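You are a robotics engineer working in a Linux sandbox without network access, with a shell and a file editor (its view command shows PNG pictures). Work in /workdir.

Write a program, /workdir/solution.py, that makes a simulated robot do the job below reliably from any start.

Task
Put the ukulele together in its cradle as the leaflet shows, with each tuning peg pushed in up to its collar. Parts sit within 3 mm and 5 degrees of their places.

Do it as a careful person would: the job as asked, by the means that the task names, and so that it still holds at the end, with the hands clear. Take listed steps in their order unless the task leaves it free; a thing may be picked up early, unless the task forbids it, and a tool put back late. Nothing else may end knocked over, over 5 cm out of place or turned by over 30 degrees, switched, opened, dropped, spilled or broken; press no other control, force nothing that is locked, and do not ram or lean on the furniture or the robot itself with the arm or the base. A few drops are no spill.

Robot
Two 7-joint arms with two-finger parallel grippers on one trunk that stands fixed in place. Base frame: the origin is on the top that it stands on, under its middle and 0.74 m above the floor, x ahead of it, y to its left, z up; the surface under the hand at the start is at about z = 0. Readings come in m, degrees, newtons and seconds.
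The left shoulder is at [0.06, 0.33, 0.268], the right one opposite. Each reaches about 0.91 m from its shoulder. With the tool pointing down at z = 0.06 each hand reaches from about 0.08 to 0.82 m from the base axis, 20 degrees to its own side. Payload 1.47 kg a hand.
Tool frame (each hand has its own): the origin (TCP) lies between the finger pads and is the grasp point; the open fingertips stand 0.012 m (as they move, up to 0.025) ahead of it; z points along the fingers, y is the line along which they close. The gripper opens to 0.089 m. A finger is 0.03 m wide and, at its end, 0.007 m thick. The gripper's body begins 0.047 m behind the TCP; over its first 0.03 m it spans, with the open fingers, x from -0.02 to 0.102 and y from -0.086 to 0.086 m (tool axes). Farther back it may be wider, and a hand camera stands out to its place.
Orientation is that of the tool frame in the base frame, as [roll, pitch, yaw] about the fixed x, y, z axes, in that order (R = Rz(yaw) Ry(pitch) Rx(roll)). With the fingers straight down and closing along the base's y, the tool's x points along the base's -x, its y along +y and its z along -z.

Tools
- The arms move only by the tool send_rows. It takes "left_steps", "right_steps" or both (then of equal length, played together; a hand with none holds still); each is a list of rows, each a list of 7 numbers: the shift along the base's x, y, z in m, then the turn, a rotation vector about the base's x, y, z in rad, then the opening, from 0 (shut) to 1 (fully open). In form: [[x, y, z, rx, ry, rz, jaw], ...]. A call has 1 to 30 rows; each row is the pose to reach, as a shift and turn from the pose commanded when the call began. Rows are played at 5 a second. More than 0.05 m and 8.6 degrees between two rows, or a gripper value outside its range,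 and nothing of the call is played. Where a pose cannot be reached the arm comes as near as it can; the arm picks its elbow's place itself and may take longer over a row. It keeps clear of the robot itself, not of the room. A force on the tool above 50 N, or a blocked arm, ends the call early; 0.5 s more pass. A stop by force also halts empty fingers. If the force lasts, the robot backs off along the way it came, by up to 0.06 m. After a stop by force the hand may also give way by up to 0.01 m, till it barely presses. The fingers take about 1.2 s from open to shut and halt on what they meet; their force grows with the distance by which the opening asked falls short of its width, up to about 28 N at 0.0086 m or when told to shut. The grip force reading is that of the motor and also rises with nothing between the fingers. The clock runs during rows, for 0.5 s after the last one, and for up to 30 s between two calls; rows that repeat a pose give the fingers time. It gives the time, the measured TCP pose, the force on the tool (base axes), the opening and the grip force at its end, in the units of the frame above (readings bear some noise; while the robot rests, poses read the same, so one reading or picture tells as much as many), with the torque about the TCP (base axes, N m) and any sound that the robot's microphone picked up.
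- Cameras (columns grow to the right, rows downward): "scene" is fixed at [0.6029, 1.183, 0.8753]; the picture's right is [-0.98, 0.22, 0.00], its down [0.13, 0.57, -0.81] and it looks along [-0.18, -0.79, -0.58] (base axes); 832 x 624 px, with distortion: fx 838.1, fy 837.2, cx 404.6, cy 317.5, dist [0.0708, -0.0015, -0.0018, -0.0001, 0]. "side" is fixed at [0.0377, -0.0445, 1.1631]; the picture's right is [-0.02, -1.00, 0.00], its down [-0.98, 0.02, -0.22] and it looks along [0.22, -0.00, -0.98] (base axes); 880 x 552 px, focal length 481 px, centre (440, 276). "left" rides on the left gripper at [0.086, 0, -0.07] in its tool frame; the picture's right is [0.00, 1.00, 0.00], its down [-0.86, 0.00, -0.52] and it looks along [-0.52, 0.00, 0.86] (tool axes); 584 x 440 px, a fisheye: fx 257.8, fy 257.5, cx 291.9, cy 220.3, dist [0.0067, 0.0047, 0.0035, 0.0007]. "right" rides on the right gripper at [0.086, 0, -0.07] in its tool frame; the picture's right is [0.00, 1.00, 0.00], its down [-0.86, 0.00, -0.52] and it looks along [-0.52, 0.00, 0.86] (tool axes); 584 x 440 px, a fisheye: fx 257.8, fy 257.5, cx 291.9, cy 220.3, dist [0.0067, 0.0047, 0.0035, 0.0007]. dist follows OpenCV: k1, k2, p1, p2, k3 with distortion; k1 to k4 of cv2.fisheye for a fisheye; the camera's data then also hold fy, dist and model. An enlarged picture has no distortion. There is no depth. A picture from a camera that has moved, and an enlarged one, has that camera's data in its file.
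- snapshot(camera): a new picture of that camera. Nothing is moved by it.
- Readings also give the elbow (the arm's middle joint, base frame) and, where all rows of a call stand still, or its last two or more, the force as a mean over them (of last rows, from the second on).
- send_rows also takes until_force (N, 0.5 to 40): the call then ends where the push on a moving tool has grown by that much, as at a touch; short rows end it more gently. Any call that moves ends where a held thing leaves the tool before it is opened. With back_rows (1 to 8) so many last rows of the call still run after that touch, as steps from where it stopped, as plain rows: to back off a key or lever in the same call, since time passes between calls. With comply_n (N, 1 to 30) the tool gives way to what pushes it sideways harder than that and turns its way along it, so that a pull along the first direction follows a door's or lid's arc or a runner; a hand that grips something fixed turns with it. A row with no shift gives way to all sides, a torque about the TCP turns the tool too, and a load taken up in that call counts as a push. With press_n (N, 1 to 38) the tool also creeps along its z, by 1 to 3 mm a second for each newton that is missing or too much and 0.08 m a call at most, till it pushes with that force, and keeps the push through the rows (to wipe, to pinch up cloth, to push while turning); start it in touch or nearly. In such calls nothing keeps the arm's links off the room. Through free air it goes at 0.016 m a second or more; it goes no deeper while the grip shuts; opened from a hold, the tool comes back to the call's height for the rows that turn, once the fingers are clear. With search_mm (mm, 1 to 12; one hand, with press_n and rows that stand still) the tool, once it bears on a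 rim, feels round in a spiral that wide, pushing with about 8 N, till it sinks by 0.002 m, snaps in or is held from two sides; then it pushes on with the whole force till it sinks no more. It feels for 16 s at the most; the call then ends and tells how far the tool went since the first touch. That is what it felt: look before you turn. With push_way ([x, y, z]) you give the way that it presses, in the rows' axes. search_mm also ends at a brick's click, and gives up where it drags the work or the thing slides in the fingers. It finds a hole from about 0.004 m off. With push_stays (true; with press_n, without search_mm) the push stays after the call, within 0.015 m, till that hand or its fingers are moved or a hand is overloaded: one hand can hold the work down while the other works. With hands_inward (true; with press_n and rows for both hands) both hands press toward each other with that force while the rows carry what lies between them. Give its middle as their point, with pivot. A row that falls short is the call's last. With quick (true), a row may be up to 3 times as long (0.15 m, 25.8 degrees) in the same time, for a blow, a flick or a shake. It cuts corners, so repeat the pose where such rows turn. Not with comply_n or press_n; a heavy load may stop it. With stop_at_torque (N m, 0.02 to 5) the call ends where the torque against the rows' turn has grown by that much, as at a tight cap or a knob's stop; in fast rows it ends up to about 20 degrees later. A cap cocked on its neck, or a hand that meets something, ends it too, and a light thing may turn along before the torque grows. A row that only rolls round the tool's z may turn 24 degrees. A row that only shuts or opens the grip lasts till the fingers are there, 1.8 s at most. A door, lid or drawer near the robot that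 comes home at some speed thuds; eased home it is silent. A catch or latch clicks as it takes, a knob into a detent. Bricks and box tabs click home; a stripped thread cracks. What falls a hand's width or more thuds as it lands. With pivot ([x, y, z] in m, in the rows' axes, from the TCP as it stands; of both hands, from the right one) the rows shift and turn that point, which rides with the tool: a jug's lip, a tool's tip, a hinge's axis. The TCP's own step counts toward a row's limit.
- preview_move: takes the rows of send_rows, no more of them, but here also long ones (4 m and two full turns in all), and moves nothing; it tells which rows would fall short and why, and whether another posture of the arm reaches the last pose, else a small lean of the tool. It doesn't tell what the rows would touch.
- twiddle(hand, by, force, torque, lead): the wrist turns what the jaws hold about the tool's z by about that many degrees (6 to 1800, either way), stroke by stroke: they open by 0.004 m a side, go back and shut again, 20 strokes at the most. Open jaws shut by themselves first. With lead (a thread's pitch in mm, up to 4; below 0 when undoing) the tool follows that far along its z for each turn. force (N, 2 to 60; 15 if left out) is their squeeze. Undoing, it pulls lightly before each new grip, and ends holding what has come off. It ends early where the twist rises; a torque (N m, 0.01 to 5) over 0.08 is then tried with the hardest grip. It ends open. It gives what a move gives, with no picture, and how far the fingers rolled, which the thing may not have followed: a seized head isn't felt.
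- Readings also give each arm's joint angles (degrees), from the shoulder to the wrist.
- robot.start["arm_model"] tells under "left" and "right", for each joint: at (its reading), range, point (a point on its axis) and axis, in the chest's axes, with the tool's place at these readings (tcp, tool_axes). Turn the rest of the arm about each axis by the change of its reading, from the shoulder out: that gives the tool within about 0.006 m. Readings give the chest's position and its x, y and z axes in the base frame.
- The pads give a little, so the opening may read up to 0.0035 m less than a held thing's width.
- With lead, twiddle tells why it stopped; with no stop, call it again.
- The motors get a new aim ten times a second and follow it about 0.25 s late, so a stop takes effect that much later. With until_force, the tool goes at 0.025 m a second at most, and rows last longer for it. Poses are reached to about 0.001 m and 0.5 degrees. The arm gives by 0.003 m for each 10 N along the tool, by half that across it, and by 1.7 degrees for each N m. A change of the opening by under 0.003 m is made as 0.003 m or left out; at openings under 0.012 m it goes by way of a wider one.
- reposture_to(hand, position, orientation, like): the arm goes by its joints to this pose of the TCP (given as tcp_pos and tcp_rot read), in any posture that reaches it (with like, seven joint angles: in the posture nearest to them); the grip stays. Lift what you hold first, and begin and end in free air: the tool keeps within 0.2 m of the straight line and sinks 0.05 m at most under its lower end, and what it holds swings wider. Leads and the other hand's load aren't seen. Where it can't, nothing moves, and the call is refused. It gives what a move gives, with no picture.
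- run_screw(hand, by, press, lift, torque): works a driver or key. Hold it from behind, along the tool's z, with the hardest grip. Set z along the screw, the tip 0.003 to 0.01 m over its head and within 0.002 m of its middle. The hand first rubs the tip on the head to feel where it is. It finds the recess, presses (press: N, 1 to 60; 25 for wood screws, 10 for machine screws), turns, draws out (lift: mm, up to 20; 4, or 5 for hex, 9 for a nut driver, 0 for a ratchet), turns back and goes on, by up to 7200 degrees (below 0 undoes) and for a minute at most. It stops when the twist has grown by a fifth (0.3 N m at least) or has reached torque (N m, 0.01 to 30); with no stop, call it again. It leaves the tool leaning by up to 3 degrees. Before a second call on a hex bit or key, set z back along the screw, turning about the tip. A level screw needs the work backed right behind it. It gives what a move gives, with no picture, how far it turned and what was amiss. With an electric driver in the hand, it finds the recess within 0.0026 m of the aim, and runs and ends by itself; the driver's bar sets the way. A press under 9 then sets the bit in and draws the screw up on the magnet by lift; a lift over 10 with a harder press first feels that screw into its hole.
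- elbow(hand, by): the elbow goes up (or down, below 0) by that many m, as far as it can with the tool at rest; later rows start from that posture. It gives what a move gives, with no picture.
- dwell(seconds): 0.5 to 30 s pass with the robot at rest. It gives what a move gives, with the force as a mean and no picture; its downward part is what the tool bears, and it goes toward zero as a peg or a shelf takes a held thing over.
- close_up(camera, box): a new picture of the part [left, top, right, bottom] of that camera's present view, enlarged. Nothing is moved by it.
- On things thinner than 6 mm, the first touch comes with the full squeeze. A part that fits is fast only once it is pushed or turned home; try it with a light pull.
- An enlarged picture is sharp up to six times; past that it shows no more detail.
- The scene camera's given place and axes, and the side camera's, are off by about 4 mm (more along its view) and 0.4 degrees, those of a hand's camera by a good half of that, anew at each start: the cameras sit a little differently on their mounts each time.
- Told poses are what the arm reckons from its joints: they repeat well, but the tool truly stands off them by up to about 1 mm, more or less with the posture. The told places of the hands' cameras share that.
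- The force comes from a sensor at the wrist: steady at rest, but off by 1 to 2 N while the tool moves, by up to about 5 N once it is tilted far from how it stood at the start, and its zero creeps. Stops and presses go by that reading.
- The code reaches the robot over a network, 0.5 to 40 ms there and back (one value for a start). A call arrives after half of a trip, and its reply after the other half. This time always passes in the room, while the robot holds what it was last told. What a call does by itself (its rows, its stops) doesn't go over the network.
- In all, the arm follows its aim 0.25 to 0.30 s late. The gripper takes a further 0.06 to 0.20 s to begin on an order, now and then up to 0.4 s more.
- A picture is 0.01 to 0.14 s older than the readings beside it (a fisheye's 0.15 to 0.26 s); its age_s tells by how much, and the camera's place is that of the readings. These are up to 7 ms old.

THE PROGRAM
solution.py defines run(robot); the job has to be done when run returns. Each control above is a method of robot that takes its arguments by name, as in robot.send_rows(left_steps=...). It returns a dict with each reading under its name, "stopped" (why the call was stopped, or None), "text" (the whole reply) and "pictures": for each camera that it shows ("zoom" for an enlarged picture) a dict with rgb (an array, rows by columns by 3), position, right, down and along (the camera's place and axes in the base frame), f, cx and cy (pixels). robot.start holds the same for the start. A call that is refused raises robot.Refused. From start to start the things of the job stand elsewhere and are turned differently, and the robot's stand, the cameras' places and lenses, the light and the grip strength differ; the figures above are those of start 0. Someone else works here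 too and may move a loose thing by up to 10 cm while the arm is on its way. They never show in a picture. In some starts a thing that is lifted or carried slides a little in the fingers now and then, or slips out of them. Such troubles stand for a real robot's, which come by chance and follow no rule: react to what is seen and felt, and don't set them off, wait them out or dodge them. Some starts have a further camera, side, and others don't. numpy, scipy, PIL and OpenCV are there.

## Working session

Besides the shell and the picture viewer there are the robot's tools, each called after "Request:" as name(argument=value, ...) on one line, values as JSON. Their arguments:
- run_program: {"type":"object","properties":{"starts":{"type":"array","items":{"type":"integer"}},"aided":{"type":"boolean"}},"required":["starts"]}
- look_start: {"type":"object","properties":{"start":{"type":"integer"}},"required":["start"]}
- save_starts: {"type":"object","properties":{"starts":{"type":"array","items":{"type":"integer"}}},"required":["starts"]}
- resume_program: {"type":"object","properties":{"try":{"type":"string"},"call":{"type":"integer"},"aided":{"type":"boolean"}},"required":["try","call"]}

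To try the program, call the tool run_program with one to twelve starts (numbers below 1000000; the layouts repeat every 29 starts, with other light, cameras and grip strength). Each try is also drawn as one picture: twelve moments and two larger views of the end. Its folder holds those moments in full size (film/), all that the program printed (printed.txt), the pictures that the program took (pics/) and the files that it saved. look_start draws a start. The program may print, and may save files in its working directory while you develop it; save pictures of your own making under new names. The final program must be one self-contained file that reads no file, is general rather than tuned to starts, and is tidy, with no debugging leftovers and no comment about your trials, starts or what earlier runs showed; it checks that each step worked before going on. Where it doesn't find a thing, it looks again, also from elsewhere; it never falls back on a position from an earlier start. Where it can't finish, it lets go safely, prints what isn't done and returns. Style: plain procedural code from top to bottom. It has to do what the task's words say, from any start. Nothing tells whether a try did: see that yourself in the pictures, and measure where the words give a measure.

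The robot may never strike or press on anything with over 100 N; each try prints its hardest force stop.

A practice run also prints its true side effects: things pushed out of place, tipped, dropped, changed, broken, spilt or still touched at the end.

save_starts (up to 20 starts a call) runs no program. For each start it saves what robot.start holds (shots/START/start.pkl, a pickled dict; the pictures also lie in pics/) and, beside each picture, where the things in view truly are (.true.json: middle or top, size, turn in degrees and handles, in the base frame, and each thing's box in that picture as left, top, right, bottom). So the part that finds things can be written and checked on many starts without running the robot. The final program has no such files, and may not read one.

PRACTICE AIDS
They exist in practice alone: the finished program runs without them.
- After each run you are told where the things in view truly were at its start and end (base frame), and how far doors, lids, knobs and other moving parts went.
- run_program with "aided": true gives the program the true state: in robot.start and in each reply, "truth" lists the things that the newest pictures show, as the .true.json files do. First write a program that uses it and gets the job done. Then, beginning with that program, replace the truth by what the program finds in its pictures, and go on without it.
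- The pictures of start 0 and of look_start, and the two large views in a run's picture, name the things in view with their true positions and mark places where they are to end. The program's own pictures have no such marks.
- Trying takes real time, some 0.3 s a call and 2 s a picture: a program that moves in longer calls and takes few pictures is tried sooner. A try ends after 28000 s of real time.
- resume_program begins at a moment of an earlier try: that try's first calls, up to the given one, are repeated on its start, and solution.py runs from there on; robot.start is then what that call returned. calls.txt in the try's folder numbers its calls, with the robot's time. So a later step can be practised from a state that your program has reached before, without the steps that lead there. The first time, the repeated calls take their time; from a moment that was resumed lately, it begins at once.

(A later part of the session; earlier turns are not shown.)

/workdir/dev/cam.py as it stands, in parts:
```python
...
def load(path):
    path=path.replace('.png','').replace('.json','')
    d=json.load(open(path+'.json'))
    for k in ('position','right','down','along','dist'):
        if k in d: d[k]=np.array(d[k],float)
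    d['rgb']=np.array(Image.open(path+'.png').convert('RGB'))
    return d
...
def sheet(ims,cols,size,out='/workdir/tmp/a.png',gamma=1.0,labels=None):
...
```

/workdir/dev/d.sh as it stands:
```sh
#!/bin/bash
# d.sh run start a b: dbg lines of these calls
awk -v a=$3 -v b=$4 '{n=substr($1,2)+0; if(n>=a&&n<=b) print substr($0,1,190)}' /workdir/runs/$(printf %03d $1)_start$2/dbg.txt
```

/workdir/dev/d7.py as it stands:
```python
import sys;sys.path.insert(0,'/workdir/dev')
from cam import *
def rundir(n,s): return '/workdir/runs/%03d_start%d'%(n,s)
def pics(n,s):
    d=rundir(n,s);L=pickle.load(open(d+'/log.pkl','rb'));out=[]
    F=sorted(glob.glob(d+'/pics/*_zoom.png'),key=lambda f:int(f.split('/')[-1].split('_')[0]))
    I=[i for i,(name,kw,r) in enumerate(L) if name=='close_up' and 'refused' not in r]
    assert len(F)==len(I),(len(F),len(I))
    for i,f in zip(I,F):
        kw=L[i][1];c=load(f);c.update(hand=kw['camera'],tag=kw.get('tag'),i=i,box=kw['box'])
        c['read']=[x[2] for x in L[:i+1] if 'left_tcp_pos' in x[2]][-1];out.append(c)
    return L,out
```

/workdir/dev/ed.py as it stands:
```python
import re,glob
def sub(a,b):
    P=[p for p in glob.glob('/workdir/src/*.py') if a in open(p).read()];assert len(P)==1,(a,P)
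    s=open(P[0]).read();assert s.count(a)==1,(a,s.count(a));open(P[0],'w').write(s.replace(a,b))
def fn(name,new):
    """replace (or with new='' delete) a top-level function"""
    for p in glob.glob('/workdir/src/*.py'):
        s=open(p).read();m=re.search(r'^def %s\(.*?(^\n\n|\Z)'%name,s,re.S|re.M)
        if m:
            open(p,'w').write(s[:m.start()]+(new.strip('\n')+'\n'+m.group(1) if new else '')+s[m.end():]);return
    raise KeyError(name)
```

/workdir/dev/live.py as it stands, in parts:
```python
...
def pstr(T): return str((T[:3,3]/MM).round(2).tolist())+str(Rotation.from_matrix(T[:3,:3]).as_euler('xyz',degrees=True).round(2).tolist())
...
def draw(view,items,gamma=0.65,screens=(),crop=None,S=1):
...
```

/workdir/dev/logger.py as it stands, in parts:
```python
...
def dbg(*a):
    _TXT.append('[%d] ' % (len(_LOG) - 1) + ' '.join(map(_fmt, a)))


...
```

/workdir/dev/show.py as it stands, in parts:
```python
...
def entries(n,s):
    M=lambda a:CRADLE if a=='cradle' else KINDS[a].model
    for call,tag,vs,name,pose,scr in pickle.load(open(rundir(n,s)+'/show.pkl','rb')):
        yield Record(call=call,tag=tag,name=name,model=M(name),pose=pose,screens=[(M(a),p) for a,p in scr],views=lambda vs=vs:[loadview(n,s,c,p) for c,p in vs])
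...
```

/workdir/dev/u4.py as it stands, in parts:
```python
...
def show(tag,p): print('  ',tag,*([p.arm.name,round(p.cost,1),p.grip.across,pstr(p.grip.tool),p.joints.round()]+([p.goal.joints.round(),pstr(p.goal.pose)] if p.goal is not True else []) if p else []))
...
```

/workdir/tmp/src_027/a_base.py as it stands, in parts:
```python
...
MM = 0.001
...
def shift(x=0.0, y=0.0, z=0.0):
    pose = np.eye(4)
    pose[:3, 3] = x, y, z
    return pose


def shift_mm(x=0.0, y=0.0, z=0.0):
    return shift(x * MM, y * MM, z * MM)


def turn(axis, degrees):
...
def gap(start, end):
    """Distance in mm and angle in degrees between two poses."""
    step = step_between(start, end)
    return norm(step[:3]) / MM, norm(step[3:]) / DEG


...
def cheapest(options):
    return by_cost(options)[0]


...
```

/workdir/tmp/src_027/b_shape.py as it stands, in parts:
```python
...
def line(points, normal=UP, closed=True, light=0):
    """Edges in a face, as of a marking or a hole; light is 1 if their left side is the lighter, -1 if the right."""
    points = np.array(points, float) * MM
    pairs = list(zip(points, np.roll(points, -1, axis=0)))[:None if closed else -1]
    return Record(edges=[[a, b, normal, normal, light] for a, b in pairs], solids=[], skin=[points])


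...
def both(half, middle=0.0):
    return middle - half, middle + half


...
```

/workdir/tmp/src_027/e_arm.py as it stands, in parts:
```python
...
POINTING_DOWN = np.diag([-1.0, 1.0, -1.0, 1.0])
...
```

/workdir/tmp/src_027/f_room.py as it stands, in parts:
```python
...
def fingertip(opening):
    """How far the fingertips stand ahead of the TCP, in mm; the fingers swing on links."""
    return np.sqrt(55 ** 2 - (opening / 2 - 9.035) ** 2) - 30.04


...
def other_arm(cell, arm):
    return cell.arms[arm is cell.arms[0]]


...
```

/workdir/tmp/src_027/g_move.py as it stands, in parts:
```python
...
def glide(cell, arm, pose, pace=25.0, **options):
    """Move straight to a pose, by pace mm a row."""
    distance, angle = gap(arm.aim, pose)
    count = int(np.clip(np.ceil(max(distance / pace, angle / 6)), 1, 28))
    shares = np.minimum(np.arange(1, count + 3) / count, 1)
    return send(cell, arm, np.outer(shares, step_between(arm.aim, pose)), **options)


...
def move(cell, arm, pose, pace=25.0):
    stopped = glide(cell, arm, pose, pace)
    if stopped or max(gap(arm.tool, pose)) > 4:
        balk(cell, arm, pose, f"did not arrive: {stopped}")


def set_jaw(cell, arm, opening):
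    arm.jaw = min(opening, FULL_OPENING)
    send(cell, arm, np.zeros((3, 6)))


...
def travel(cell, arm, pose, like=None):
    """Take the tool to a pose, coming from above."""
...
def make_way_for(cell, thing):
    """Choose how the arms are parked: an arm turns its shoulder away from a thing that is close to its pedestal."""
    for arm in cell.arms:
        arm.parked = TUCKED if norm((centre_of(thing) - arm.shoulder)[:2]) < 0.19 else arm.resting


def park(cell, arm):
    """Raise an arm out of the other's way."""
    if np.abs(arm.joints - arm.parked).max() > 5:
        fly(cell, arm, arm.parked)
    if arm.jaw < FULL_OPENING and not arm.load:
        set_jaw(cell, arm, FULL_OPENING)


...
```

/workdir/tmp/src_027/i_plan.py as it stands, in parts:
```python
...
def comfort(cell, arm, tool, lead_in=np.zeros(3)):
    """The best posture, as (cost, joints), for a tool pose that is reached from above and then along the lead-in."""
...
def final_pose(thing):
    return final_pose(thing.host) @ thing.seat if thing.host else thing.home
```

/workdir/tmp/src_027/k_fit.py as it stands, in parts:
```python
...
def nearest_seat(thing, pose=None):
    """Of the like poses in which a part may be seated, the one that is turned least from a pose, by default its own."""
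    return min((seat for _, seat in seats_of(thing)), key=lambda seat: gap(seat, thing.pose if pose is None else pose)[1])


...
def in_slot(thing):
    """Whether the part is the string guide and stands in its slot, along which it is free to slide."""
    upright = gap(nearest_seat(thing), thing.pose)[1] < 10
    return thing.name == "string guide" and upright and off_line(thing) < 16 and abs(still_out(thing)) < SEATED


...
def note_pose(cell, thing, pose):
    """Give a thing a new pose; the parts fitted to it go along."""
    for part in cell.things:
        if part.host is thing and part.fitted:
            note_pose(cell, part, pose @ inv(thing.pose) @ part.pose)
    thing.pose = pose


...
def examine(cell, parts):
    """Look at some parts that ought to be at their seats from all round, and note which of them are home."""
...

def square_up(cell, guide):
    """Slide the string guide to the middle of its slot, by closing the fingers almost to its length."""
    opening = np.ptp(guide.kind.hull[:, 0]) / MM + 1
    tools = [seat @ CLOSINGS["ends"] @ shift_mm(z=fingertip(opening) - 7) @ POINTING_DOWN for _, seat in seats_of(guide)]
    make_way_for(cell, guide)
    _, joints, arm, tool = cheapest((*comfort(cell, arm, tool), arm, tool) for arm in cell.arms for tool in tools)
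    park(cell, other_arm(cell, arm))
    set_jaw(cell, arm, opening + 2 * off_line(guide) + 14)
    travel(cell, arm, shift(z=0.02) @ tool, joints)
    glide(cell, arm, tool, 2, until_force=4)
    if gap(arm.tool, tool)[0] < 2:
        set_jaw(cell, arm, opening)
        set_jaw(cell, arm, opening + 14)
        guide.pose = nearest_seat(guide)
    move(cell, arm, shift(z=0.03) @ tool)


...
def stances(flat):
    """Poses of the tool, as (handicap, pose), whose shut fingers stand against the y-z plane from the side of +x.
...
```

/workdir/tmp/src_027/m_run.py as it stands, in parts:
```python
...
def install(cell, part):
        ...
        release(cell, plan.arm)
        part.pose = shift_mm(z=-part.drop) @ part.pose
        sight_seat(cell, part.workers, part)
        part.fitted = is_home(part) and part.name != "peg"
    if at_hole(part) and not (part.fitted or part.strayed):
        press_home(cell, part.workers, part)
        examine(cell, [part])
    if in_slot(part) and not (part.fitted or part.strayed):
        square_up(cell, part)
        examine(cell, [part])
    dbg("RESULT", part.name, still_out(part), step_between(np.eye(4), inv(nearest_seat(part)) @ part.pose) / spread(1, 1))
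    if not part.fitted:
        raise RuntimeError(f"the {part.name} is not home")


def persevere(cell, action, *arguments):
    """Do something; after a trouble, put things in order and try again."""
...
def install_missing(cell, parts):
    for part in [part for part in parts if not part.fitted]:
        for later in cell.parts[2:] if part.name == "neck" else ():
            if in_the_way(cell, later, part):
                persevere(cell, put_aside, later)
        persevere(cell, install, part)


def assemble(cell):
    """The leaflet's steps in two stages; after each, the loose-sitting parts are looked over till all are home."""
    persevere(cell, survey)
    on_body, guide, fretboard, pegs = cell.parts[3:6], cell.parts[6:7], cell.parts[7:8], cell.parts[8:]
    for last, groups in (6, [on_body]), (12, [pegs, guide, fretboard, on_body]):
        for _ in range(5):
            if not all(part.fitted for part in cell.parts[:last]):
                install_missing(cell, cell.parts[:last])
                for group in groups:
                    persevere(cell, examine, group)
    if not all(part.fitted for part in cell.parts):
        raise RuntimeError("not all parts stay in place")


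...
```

View /workdir/tmp/a.png

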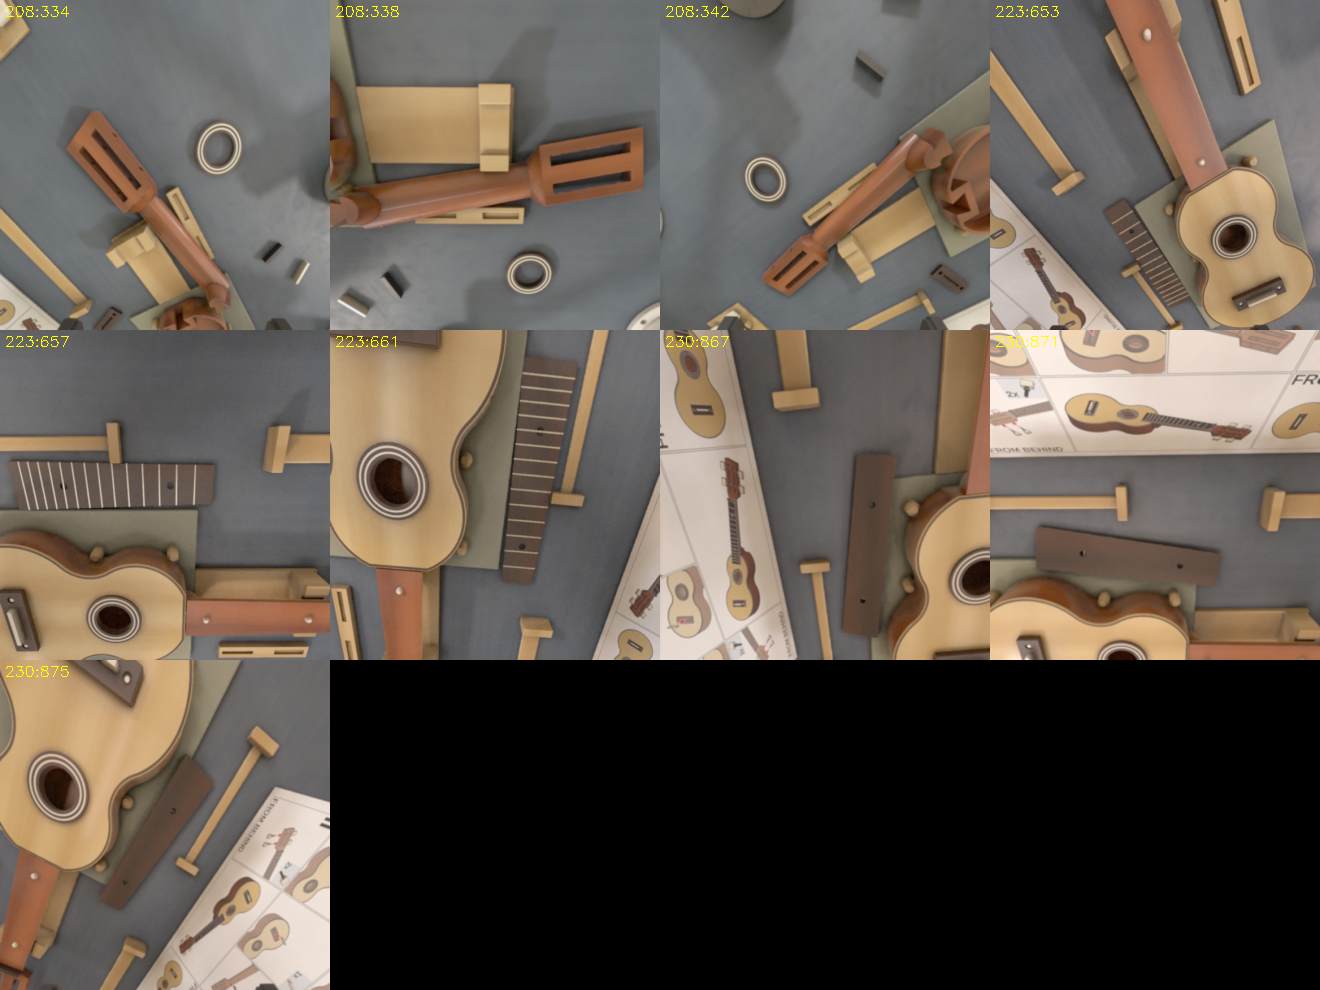

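```bash
cd /workdir/dev; cat > land.py <<'EOF'
# how slipped parts came to lie, and whether they were fitted afterwards
import pickle,glob,re,numpy as np,sys
for f in sorted(glob.glob('/workdir/runs/0%s*_start*/dbg.txt'%(sys.argv[1] if len(sys.argv)>1 else '2'))):
    d=f[:-8];D=open(f).read().split('\n')
    for n,l in enumerate(D):
        m=re.match(r'\[(\d+)\] TROUBLE the (.*) slipped out',l)
        if m:
            nl=next((x for x in D[n:] if '] locate '+m[2] in x),'')
            print(d.split('/')[-1],m[1],m[2],'|',re.sub(r'(?<!\b0)\.\d+','',nl.split(m[2])[-1].split('moved')[0]),'fitted' if any('RESULT '+m[2] in x for x in D[n:]) else 'LOST')
EOF
python3 land.py; ls -d ../runs/02[1-7]_* | wc -l; ./d.sh 27 217 205 420 | grep -vE "resting|SAYS" | cut -c1-175 | head -50
```

```text
021_start100 266 brace |  0.63 [285 -93 7][72 -0.2 111]  LOST
022_start102 260 rosette |  0.7 [163 -334 12][-0.02 0.04 16]  LOST
023_start124 311 rosette |  [0.89] [265 88 73][10 11 16]  fitted
023_start131 167 neck |  [0.84 0.4] [379 24 44][0.19 4 -90]  fitted
023_start131 252 soundboard |  [0.85 0.3] [339 499 19][7 0.74 173]  fitted
023_start131 438 saddle |  [0.77 0.46 0.25] [539 17 8][-115 -9 92]  LOST
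023_start143 320 bridge |  [0.69] [319 240 76][-27 -0.24 5]  fitted
024_start154 341 soundboard |  0.86 [408 471 22][-0.09 -0.05 82]  fitted
024_start154 772 peg |  0.71 [190 -100 5][-0.09 -2 -60]  fitted
024_start172 1270 rosette |  LOST
026_start180 423 soundboard |  0.81 [284 430 25][-12 2 20]  LOST
026_start196 200 brace |  0.69 [238 -254 16][-0.0 0.01 104]  fitted
026_start196 439 rosette |  0.85 [418 -410 11][-0.01 0.05 0.45]  fitted
027_start208 201 brace |  0.9 [337 119 56][6 -29 2]  fitted
027_start208 325 neck |  0.25 [244 63 42][-0.0 0.0 -80]  LOST
027_start217 208 brace |  0.91 [224 -40 16][86 9 156]  fitted
027_start217 240 brace |  0.85 [211 -91 14][90 -8 -5]  fitted
027_start217 272 brace |  0.85 [168 -137 4][90 -0.05 -82]  fitted
027_start217 778 fretboard |  0.81 [476 209 19][-0.33 0.03 -101]  fitted
027_start223 646 fretboard |  0.72 [394 85 6][0.01 -0.01 -89]  LOST
027_start230 377 rosette |  0.69 [194 -11 -1][179 -0.07 1]  fitted
027_start230 860 fretboard |  0.34 [421 126 12][-12 -1 -96]  LOST
55
[206] held 0.89 [0.71 -0.38 -0.75 -0.14 0.57 -0.14]
[208] TROUBLE the brace slipped out of the fingers @ install/install/bring_to_seat/step_aside/travel/fly/swing/take_readings
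[224] still there? 0.18 [10.03 18.81]
[224] found brace [(0.77, [221.0, -48.0, 17.0]), (0.3, [464.0, -79.0, 10.0]), (0.29, [348.0, -8.0, 7.0])]
[224] plan brace right edges 3.71 0.0 16 25.0 [-25.4 -17.18 -8.0][-90.0 0.0 15.0] [62.0 -3.0 3.0 161.0 16.0 20.0 72.0]
[232] locate brace 0.91 [224.63 -40.23 16.7][86.7 9.88 156.99] moved [0.49 0.36]
[232] plan brace right edges 3.31 0.15 16 25.0 [-24.93 -18.9 -8.0][-90.0 0.0 15.0] [65.0 -3.0 -0.0 161.0 16.0 20.0 72.0]
[237] grasped 16.0 16 [0.7 -0.4 0.5]
[239] held 0.89 [-0.04 -0.4 -0.09 0.52 0.06 0.0]
[240] TROUBLE the brace slipped out of the fingers @ install/install/fetch/pick_up/hand_over/travel/fly/glide/send/take_readings
[256] still there? 0.22 [7.87 12.98]
[256] found brace [(0.83, [213.0, -83.0, 16.0]), (0.31, [345.0, -31.0, 9.0]), (0.29, [459.0, -91.0, 14.0])]
[256] plan brace left edges 2.89 0.15 16 25.0 [24.93 -18.9 -8.0][90.0 0.0 165.0] [68.0 13.0 3.0 139.0 15.0 27.0 52.0]
[264] locate brace 0.85 [211.73 -91.34 14.85][90.69 -8.91 -5.13] moved [2.19 5.54]
[264] plan brace left edges 2.92 0.15 16 25.0 [24.93 -18.9 -8.0][90.0 0.0 165.0] [67.0 15.0 5.0 134.0 7.0 34.0 60.0]
[269] grasped 16.0 16 [0.1 -0.3 -0.2]
[271] held 0.87 [-0.11 -0.6 -0.01 -0.14 0.35 0.07]
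[272] TROUBLE the brace slipped out of the fingers @ install/install/fetch/pick_up/hand_over/travel/fly/glide/send/take_readings
[289] still there? 0.19 [2.31 10.04]
[289] found brace [(0.9, [177.0, -137.0, 5.0]), (0.41, [240.0, -50.0, 9.0]), (0.37, [188.0, -130.0, 18.0])]
[289] plan brace left edges 4.82 0.71 16 20 [-30.0 -22.44 -8.0][90.0 0.0 180.0] [70.0 26.0 6.0 119.0 1.0 35.0 -8.0]
[297] locate brace 0.85 [168.98 -137.36 4.9][90.0 -0.05 -82.23] moved [1.41 2.98]
[297] plan brace left edges 2.97 0.35 16 25.0 [30.0 -21.19 -8.0][90.0 0.0 180.0] [79.0 17.0 -3.0 133.0 2.0 30.0 -8.0]
[306] locate brace 0.85 [168.79 -137.42 4.57][90.0 -0.0 -82.25] moved [0.38 0.06]
[306] plan brace left edges 3.01 0.35 16 25.0 [30.0 -21.19 -8.0][90.0 0.0 180.0] [79.0 17.0 -3.0 133.0 2.0 30.0 -8.0]
[311] grasped 16.0 16 [-0.1 0.3 -0.1]
[313] held 0.21 [1.93 -0.33 -4.13 -0.01 10.48 0.01]
[317] plan brace right sides 5.73 1.55 10 19.0 [30.0 0.0 10.8][180.0 0.0 -0.0] [30.0 -9.0 -0.0 139.0 63.0 44.0 -16.0]
[325] grasped 0.0 10 [0.9 -1.0 0.1]
[327] TROUBLE the fingers missed the brace @ install/install/fetch/pick_up/hand_over/grasp/close_on
[341] plan brace left edges 2.69 0.0 16 25.0 [30.0 -19.94 -8.0][90.0 0.0 180.0] [78.0 17.0 -3.0 133.0 2.0 31.0 -8.0]
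[350] locate brace 0.33 [167.14 -121.1 4.79][-89.95 0.0 97.81] moved [17.84 0.24]
[350] TROUBLE the brace is not where it was seen @ install/install/fetch/pick_up/inspect/locate/miss
[370] still there? 0.34 [17.06 0.87]
[370] found brace [(0.91, [167.0, -66.0, 5.0]), (0.39, [239.0, -50.0, 11.0]), (0.32, [336.0, -32.0, 5.0])]
[370] plan brace left edges 2.84 0.0 16 25.0 [-30.0 -19.94 -8.0][90.0 0.0 180.0] [76.0 16.0 -1.0 135.0 1.0 29.0 -8.0]
[378] locate brace 0.82 [159.52 -66.25 4.86][90.0 -0.02 -82.18] moved [1.44 0.33]
[378] plan brace left edges 3.47 0.35 16 25.0 [-30.0 -21.19 -8.0][90.0 0.0 180.0] [78.0 16.0 -3.0 135.0 2.0 29.0 -8.0]
[383] grasped 16.0 16 [0.0 0.1 -0.2]
[385] held 0.86 [0.58 -0.48 -0.37 -0.05 0.64 -0.14]
[389] plan brace right sides 6.34 1.55 10 19.0 [-30.0 0.0 10.8][180.0 0.0 -0.0] [42.0 -19.0 -6.0 150.0 63.0 38.0 -12.0]
[397] grasped 10.0 10 [0.4 -1.5 0.1]
[405] held 0.95 [0.25 -0.71 -0.3 -0.42 -0.02 0.08]
[411] plan brace right True 1.87 1.17 10 19.0 [0.0 0.0 10.8][180.0 0.0 -0.0] [-3.0 22.0 -1.0 126.0 0.0 32.0 -124.0]
[420] locate brace 0.87 [541.38 -359.68 15.94][0.01 -0.03 120.15] moved [1.23 0.06]
[420] plan brace right True 1.8 1.17 10 19.0 [0.0 0.0 10.8][180.0 0.0 -0.0] [-3.0 22.0 -1.0 126.0 0.0 33.0 -124.0]
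```

```bash
cd /workdir/dev; grep -h "calibrated" ../runs/027_*/dbg.txt | sed -E 's/.*calibrated (.)[a-z]* (\S+) .*\] \[(.*)/\1 \2 [\3/' | paste - - ; for s in 211 225; do grep -E "carried|stance|\] neck|examined string" ../runs/027_start$s/dbg.txt | tail -19 | cut -c1-150; done
```

```text
r 0.9 [269.2 130.4 58.84][0.05 -0.09 -89.76]	l 0.91 [270.22 130.29 58.74][0.02 0.01 -89.79]
r 0.88 [320.17 179.49 59.8][-0.01 -0.03 -89.79]	l 0.9 [320.54 179.76 59.96][0.02 -0.06 -90.09]
r 0.93 [269.64 130.42 60.85][0.04 0.01 -89.87]	l 0.9 [269.73 129.99 60.72][0.0 0.02 -89.92]
r 0.84 [270.7 130.23 60.12][-0.04 -0.01 -89.79]	l 0.88 [270.21 131.05 59.97][0.01 0.01 -89.91]
r 0.91 [320.25 180.6 60.28][-0.08 0.0 -90.08]	l 0.88 [320.11 180.91 60.13][-0.06 -0.01 -89.94]
r 0.87 [270.96 131.2 60.69][0.07 0.02 -90.05]	l 0.9 [271.05 131.13 60.52][0.1 0.04 -89.94]
r 0.89 [270.96 130.78 60.53][0.09 0.0 -90.01]	l 0.87 [270.64 130.58 60.5][0.02 -0.01 -89.98]
r 0.86 [319.67 180.69 59.15][0.07 -0.1 -89.8]	l 0.91 [320.17 180.18 58.85][0.16 -0.07 -89.89]
[1088] stance left 2.52 [15.0 -8.11 14.04][-150.0 0.0 -0.0] [33.0 13.0 42.0 136.0 4.0 6.0 -112.0]
[1116] carried [0.14 0.1] [16.2 0.2 0.1] [-16.1 0.6 0.0]
[1139] neck 0.78 [0.62 -0.04 -0.3 0.01 0.18 0.6]
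[1206] neck 0.62 [-0.16 0.09 -1.75 0.04 0.29 0.5]
[1208] stance right 7.66 [21.23 -11.46 11.02][157.93 42.82 -105.41] [12.0 -46.0 66.0 162.0 7.0 77.0 -32.0]
[1218] neck 0.75 [1.69 -0.09 -0.02 -0.0 -0.09 0.74]
[1221] neck 0.81 [2.04 -0.09 0.1 -0.01 -0.03 0.7]
[1235] neck 0.72 [-4.24 -0.22 0.5 -0.05 -0.18 -0.33]
[1246] neck 0.81 [-2.71 -0.25 0.78 -0.03 -0.31 -0.12]
[1250] neck 0.82 [-2.14 0.22 0.68 0.0 -0.48 0.05]
[1251] stance left 0.03 [15.0 0.0 16.21][180.0 0.0 -0.0] [62.0 41.0 2.0 74.0 -2.0 65.0 64.0]
[1255] stance right 6.01 [21.23 -11.46 11.02][157.93 42.82 -105.41] [19.0 -38.0 57.0 162.0 -1.0 77.0 -24.0]
[1275] carried [-0.23 -0.15] [13.5 -1.2 0.2] [-13.0 3.6 1.5]
[1297] neck 0.71 [-4.75 0.07 -0.45 -0.0 0.1 -0.52]
[1313] neck 0.65 [-4.23 1.2 0.03 0.11 -0.12 -0.57]
[1313] neck 0.66 [-4.67 1.21 -0.13 0.17 -0.22 -0.58]
[1313] neck 0.67 [-4.22 0.65 0.25 0.19 -0.25 -0.57]
[1313] neck 0.66 [-4.66 0.66 0.1 0.2 -0.26 -0.57]
[1325] examined string guide True -0.14 [-0.25 0.52 -0.31 -0.67 0.62 0.09]
[1165] neck 0.78 [1.05 -0.15 -0.83 -0.09 -0.23 -0.05]
[1168] neck 0.78 [0.97 -0.32 -0.52 -0.14 -0.24 -0.06]
[1187] neck 0.8 [2.77 -0.62 -0.62 -0.14 -0.13 0.13]
[1204] neck 0.8 [2.58 -0.68 -0.57 -0.17 0.06 -0.13]
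[1208] neck 0.8 [4.46 -0.23 -0.98 -0.16 -0.15 0.53]
[1209] stance right 1.52 [15.0 0.0 16.21][180.0 0.0 -0.0] [18.0 -23.0 -4.0 156.0 -2.0 47.0 16.0]
[1213] stance left 1.72 [12.54 -8.11 14.04][-180.0 30.0 -90.0] [69.0 16.0 8.0 125.0 24.0 10.0 144.0]
[1239] carried [1.35 -0.39] [19.9 -0.9 -0.7] [-19.8 0.5 -0.6]
[1262] neck 0.79 [1.77 -1.09 -0.04 -0.04 -0.12 0.06]
[1281] neck 0.77 [0.79 -1.1 -0.2 0.07 -0.19 0.14]
[1281] neck 0.77 [0.9 -1.09 -0.25 0.03 -0.19 0.13]
[1281] neck 0.81 [0.79 -0.96 -0.04 0.04 -0.17 0.13]
[1281] neck 0.81 [0.89 -0.96 -0.06 0.02 -0.18 0.12]
[1293] examined string guide True -0.32 [1.26 0.19 -0.37 -0.99 -0.16 0.14]
[1392] neck 0.78 [0.71 -1.04 0.12 0.24 -0.34 0.15]
[1392] neck 0.77 [0.85 -1.03 -0.18 0.32 -0.43 0.17]
[1392] neck 0.81 [0.7 -0.88 0.3 0.12 -0.19 0.14]
[1392] neck 0.81 [0.82 -0.88 0.25 0.25 -0.37 0.14]
[1404] examined string guide True 0.25 [1.06 0.15 0.12 -1.48 -0.44 0.15]
```

```bash
cd /workdir/dev; grep -E "carried|stance|RESULT peg|examined peg" ../runs/027_start211/dbg.txt | cut -c1-130; python3 - <<'EOF'
from live import *
for fl in False,True:
    print([pstr(p) for c,p in stances(fl) if abs(p[0,3]-.02123)<1e-4])
EOF
```

```text
[706] stance right 8.69 [27.41 -14.04 8.11][-120.0 0.0 0.0] [-8.0 -8.0 -12.0 158.0 57.0 72.0 -60.0]
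[779] stance left 2.49 [15.0 -8.11 14.04][150.0 0.0 -180.0] [31.0 13.0 45.0 137.0 0.0 6.0 72.0]
[787] stance right 4.05 [24.81 -11.73 8.35][165.0 32.0 -53.65] [52.0 -3.0 -44.0 138.0 18.0 74.0 48.0]
[821] carried [1.51 0.25] [-18.4 -1.3 0.2] [13.9 0.1 -0.6]
[843] examined peg True -0.2 [0.2 0.35 -0.29 -0.93 -0.05 -0.12]
[843] RESULT peg -0.2 [0.2 0.35 -0.29 -0.93 -0.05 -0.12]
[899] stance right 7.92 [27.41 -14.04 8.11][-120.0 0.0 0.0] [-59.0 -5.0 30.0 153.0 52.0 79.0 -64.0]
[949] stance left 4.11 [15.0 -11.46 11.46][135.0 0.0 180.0] [51.0 21.0 18.0 134.0 -31.0 -19.0 100.0]
[957] stance right 3.56 [27.41 -14.04 8.11][-120.0 0.0 0.0] [-63.0 -7.0 37.0 155.0 56.0 79.0 -64.0]
[986] carried [6.0 0.64] [-13.2 -1.9 0.9] [1.9 -2.2 1.4]
[1008] examined peg True -0.0 [0.01 0.32 -0.81 1.58 -0.39 -1.32]
[1008] RESULT peg -0.0 [0.01 0.32 -0.81 1.58 -0.39 -1.32]
[1035] stance left 5.1 [20.06 -11.46 11.02][-135.0 16.0 0.0] [88.0 14.0 -12.0 147.0 -0.0 -28.0 -108.0]
[1081] stance right 2.1 [10.9 0.0 16.21][-180.0 0.0 -90.0] [23.0 -21.0 -1.0 154.0 -0.0 46.0 112.0]
[1088] stance left 2.52 [15.0 -8.11 14.04][-150.0 0.0 -0.0] [33.0 13.0 42.0 136.0 4.0 6.0 -112.0]
[1116] carried [0.14 0.1] [16.2 0.2 0.1] [-16.1 0.6 0.0]
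[1139] examined peg True -0.02 [0.02 -0.23 -0.52 0.86 -0.05 0.36]
[1139] RESULT peg -0.02 [0.02 -0.23 -0.52 0.86 -0.05 0.36]
[1208] stance right 7.66 [21.23 -11.46 11.02][157.93 42.82 -105.41] [12.0 -46.0 66.0 162.0 7.0 77.0 -32.0]
[1251] stance left 0.03 [15.0 0.0 16.21][180.0 0.0 -0.0] [62.0 41.0 2.0 74.0 -2.0 65.0 64.0]
[1255] stance right 6.01 [21.23 -11.46 11.02][157.93 42.82 -105.41] [19.0 -38.0 57.0 162.0 -1.0 77.0 -24.0]
[1275] carried [-0.23 -0.15] [13.5 -1.2 0.2] [-13.0 3.6 1.5]
[1297] examined peg True 0.3 [-0.29 -0.38 -0.28 0.23 0.13 0.58]
[1297] RESULT peg 0.3 [-0.29 -0.38 -0.28 0.23 0.13 0.58]
[1313] examined peg True -0.13 [0.13 0.17 -0.49 -0.8 0.59 -0.25]
[1313] examined peg True -0.08 [0.09 -0.11 -0.66 1.14 0.83 -0.19]
[1313] examined peg True -0.1 [0.13 0.09 -2.14 1.07 2.65 0.5]
[1313] examined peg True -0.11 [0.12 -0.4 -1.47 -0.4 1.5 0.41]
['[21.29, 4.2, 15.05][-165.0, -16.0, -180.0]', '[21.29, -4.2, 15.05][165.0, -16.0, 180.0]', '[21.14, 4.2, 15.05][165.0, 16.0, -0.0]', '[21.14, -4.2, 15.05][-165.0, 16.0, 0.0]', '[21.23, -11.46, 11.02][157.93, 42.82, -105.41]', '[21.17, 11.46, 11.02][-157.93, 42.82, 105.41]']
['[21.29, 4.2, 15.05][-165.0, -16.0, -180.0]', '[21.29, -4.2, 15.05][165.0, -16.0, 180.0]', '[21.14, 4.2, 15.05][165.0, 16.0, -0.0]', '[21.14, -4.2, 15.05][-165.0, 16.0, 0.0]', '[21.23, -11.46, 11.02][157.93, 42.82, -105.41]', '[21.17, 11.46, 11.02][-157.93, 42.82, 105.41]']
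```

```bash
cd /workdir/dev; cat > e1.py <<'EOF'
from ed import *
fn('square_up','''
def square_up(cell, guide, place):
    """Slide the string guide, and the fretboard beside it, to a place, by closing the fingers almost to its length."""
    opening = np.ptp(guide.kind.hull[:, 0]) / MM + 1
    tools = [place @ turn("z", side) @ shift_mm(z=fingertip(opening) - 8.3) @ POINTING_DOWN for side in both(90)]
    make_way_for(cell, guide)
    _, joints, arm, tool = cheapest((*comfort(cell, arm, tool), arm, tool) for arm in cell.arms for tool in tools)
    park(cell, other_arm(cell, arm))
    set_jaw(cell, arm, opening + 2 * gap(guide.pose, place)[0] + 16)
    travel(cell, arm, shift(z=0.02) @ tool, joints)
    glide(cell, arm, tool, 2, until_force=4)
    if gap(arm.tool, tool)[0] < 3:
        set_jaw(cell, arm, opening)
        set_jaw(cell, arm, opening + 14)
        note_pose(cell, guide.host, shift(*(place - nearest_seat(guide))[:3, 3]) @ guide.host.pose)
        guide.pose = nearest_seat(guide)
    move(cell, arm, shift(z=0.03) @ tool)


def straighten(cell, guide):
    """Pushing the pegs in swings the neck in the cradle and lets the string guide walk; bring both back in line."""
    examine(cell, [guide])
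    seat = nearest_seat(guide)
    if in_slot(guide) and not guide.strayed:
        square_up(cell, guide, seat @ shift((inv(seat) @ final_pose(guide))[0, 3]))
''')
sub("square_up(cell, part)","square_up(cell, part, nearest_seat(part))")
fn('assemble','''
def complete(cell, parts, groups):
    """Fit the parts, and look over some groups of them that sit loosely, till all are home."""
    for _ in range(5):
        install_missing(cell, parts)
        for group in groups:
            persevere(cell, examine, group)
        if all(part.fitted for part in parts):
            return
    raise RuntimeError("not all parts stay in place")


def assemble(cell):
    on_body, (guide, fretboard), pegs = cell.parts[3:6], cell.parts[6:8], cell.parts[8:]
    persevere(cell, survey)
    complete(cell, cell.parts[:6], [on_body])
    install_missing(cell, cell.parts)
    persevere(cell, straighten, guide)
    complete(cell, cell.parts, [pegs, [guide], [fretboard], on_body])
''')
EOF
python3 e1.py; python3 - <<'EOF'
from t7 import *
import show
E=list(show.entries(27,208));e=[x for x in E if x.call==354][0];V=e.views()
L=pickle.load(open(rundir(27,208)+'/log.pkl','rb'));print([t for t in L[354][2]['truth'] if 'neck' in t['name']])
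ims=[draw(v,[]) for v in V]
for s in 204,209,211:
    e=[x for x in show.entries(27,s) if x.name=='soundboard' and x.tag=='part'][1];ims.append(draw(e.views()[-1],[]))
sheet(ims,3,520)
EOF
```

```text
[{'name': 'ukulele neck', 'centre': [0.269, -0.07, 0.025], 'size': [0.306, 0.056, 0.049], 'yaw': -81.0, 'tilt': 167, 'foot_top_z': [-0.011, 0.062]}]
```

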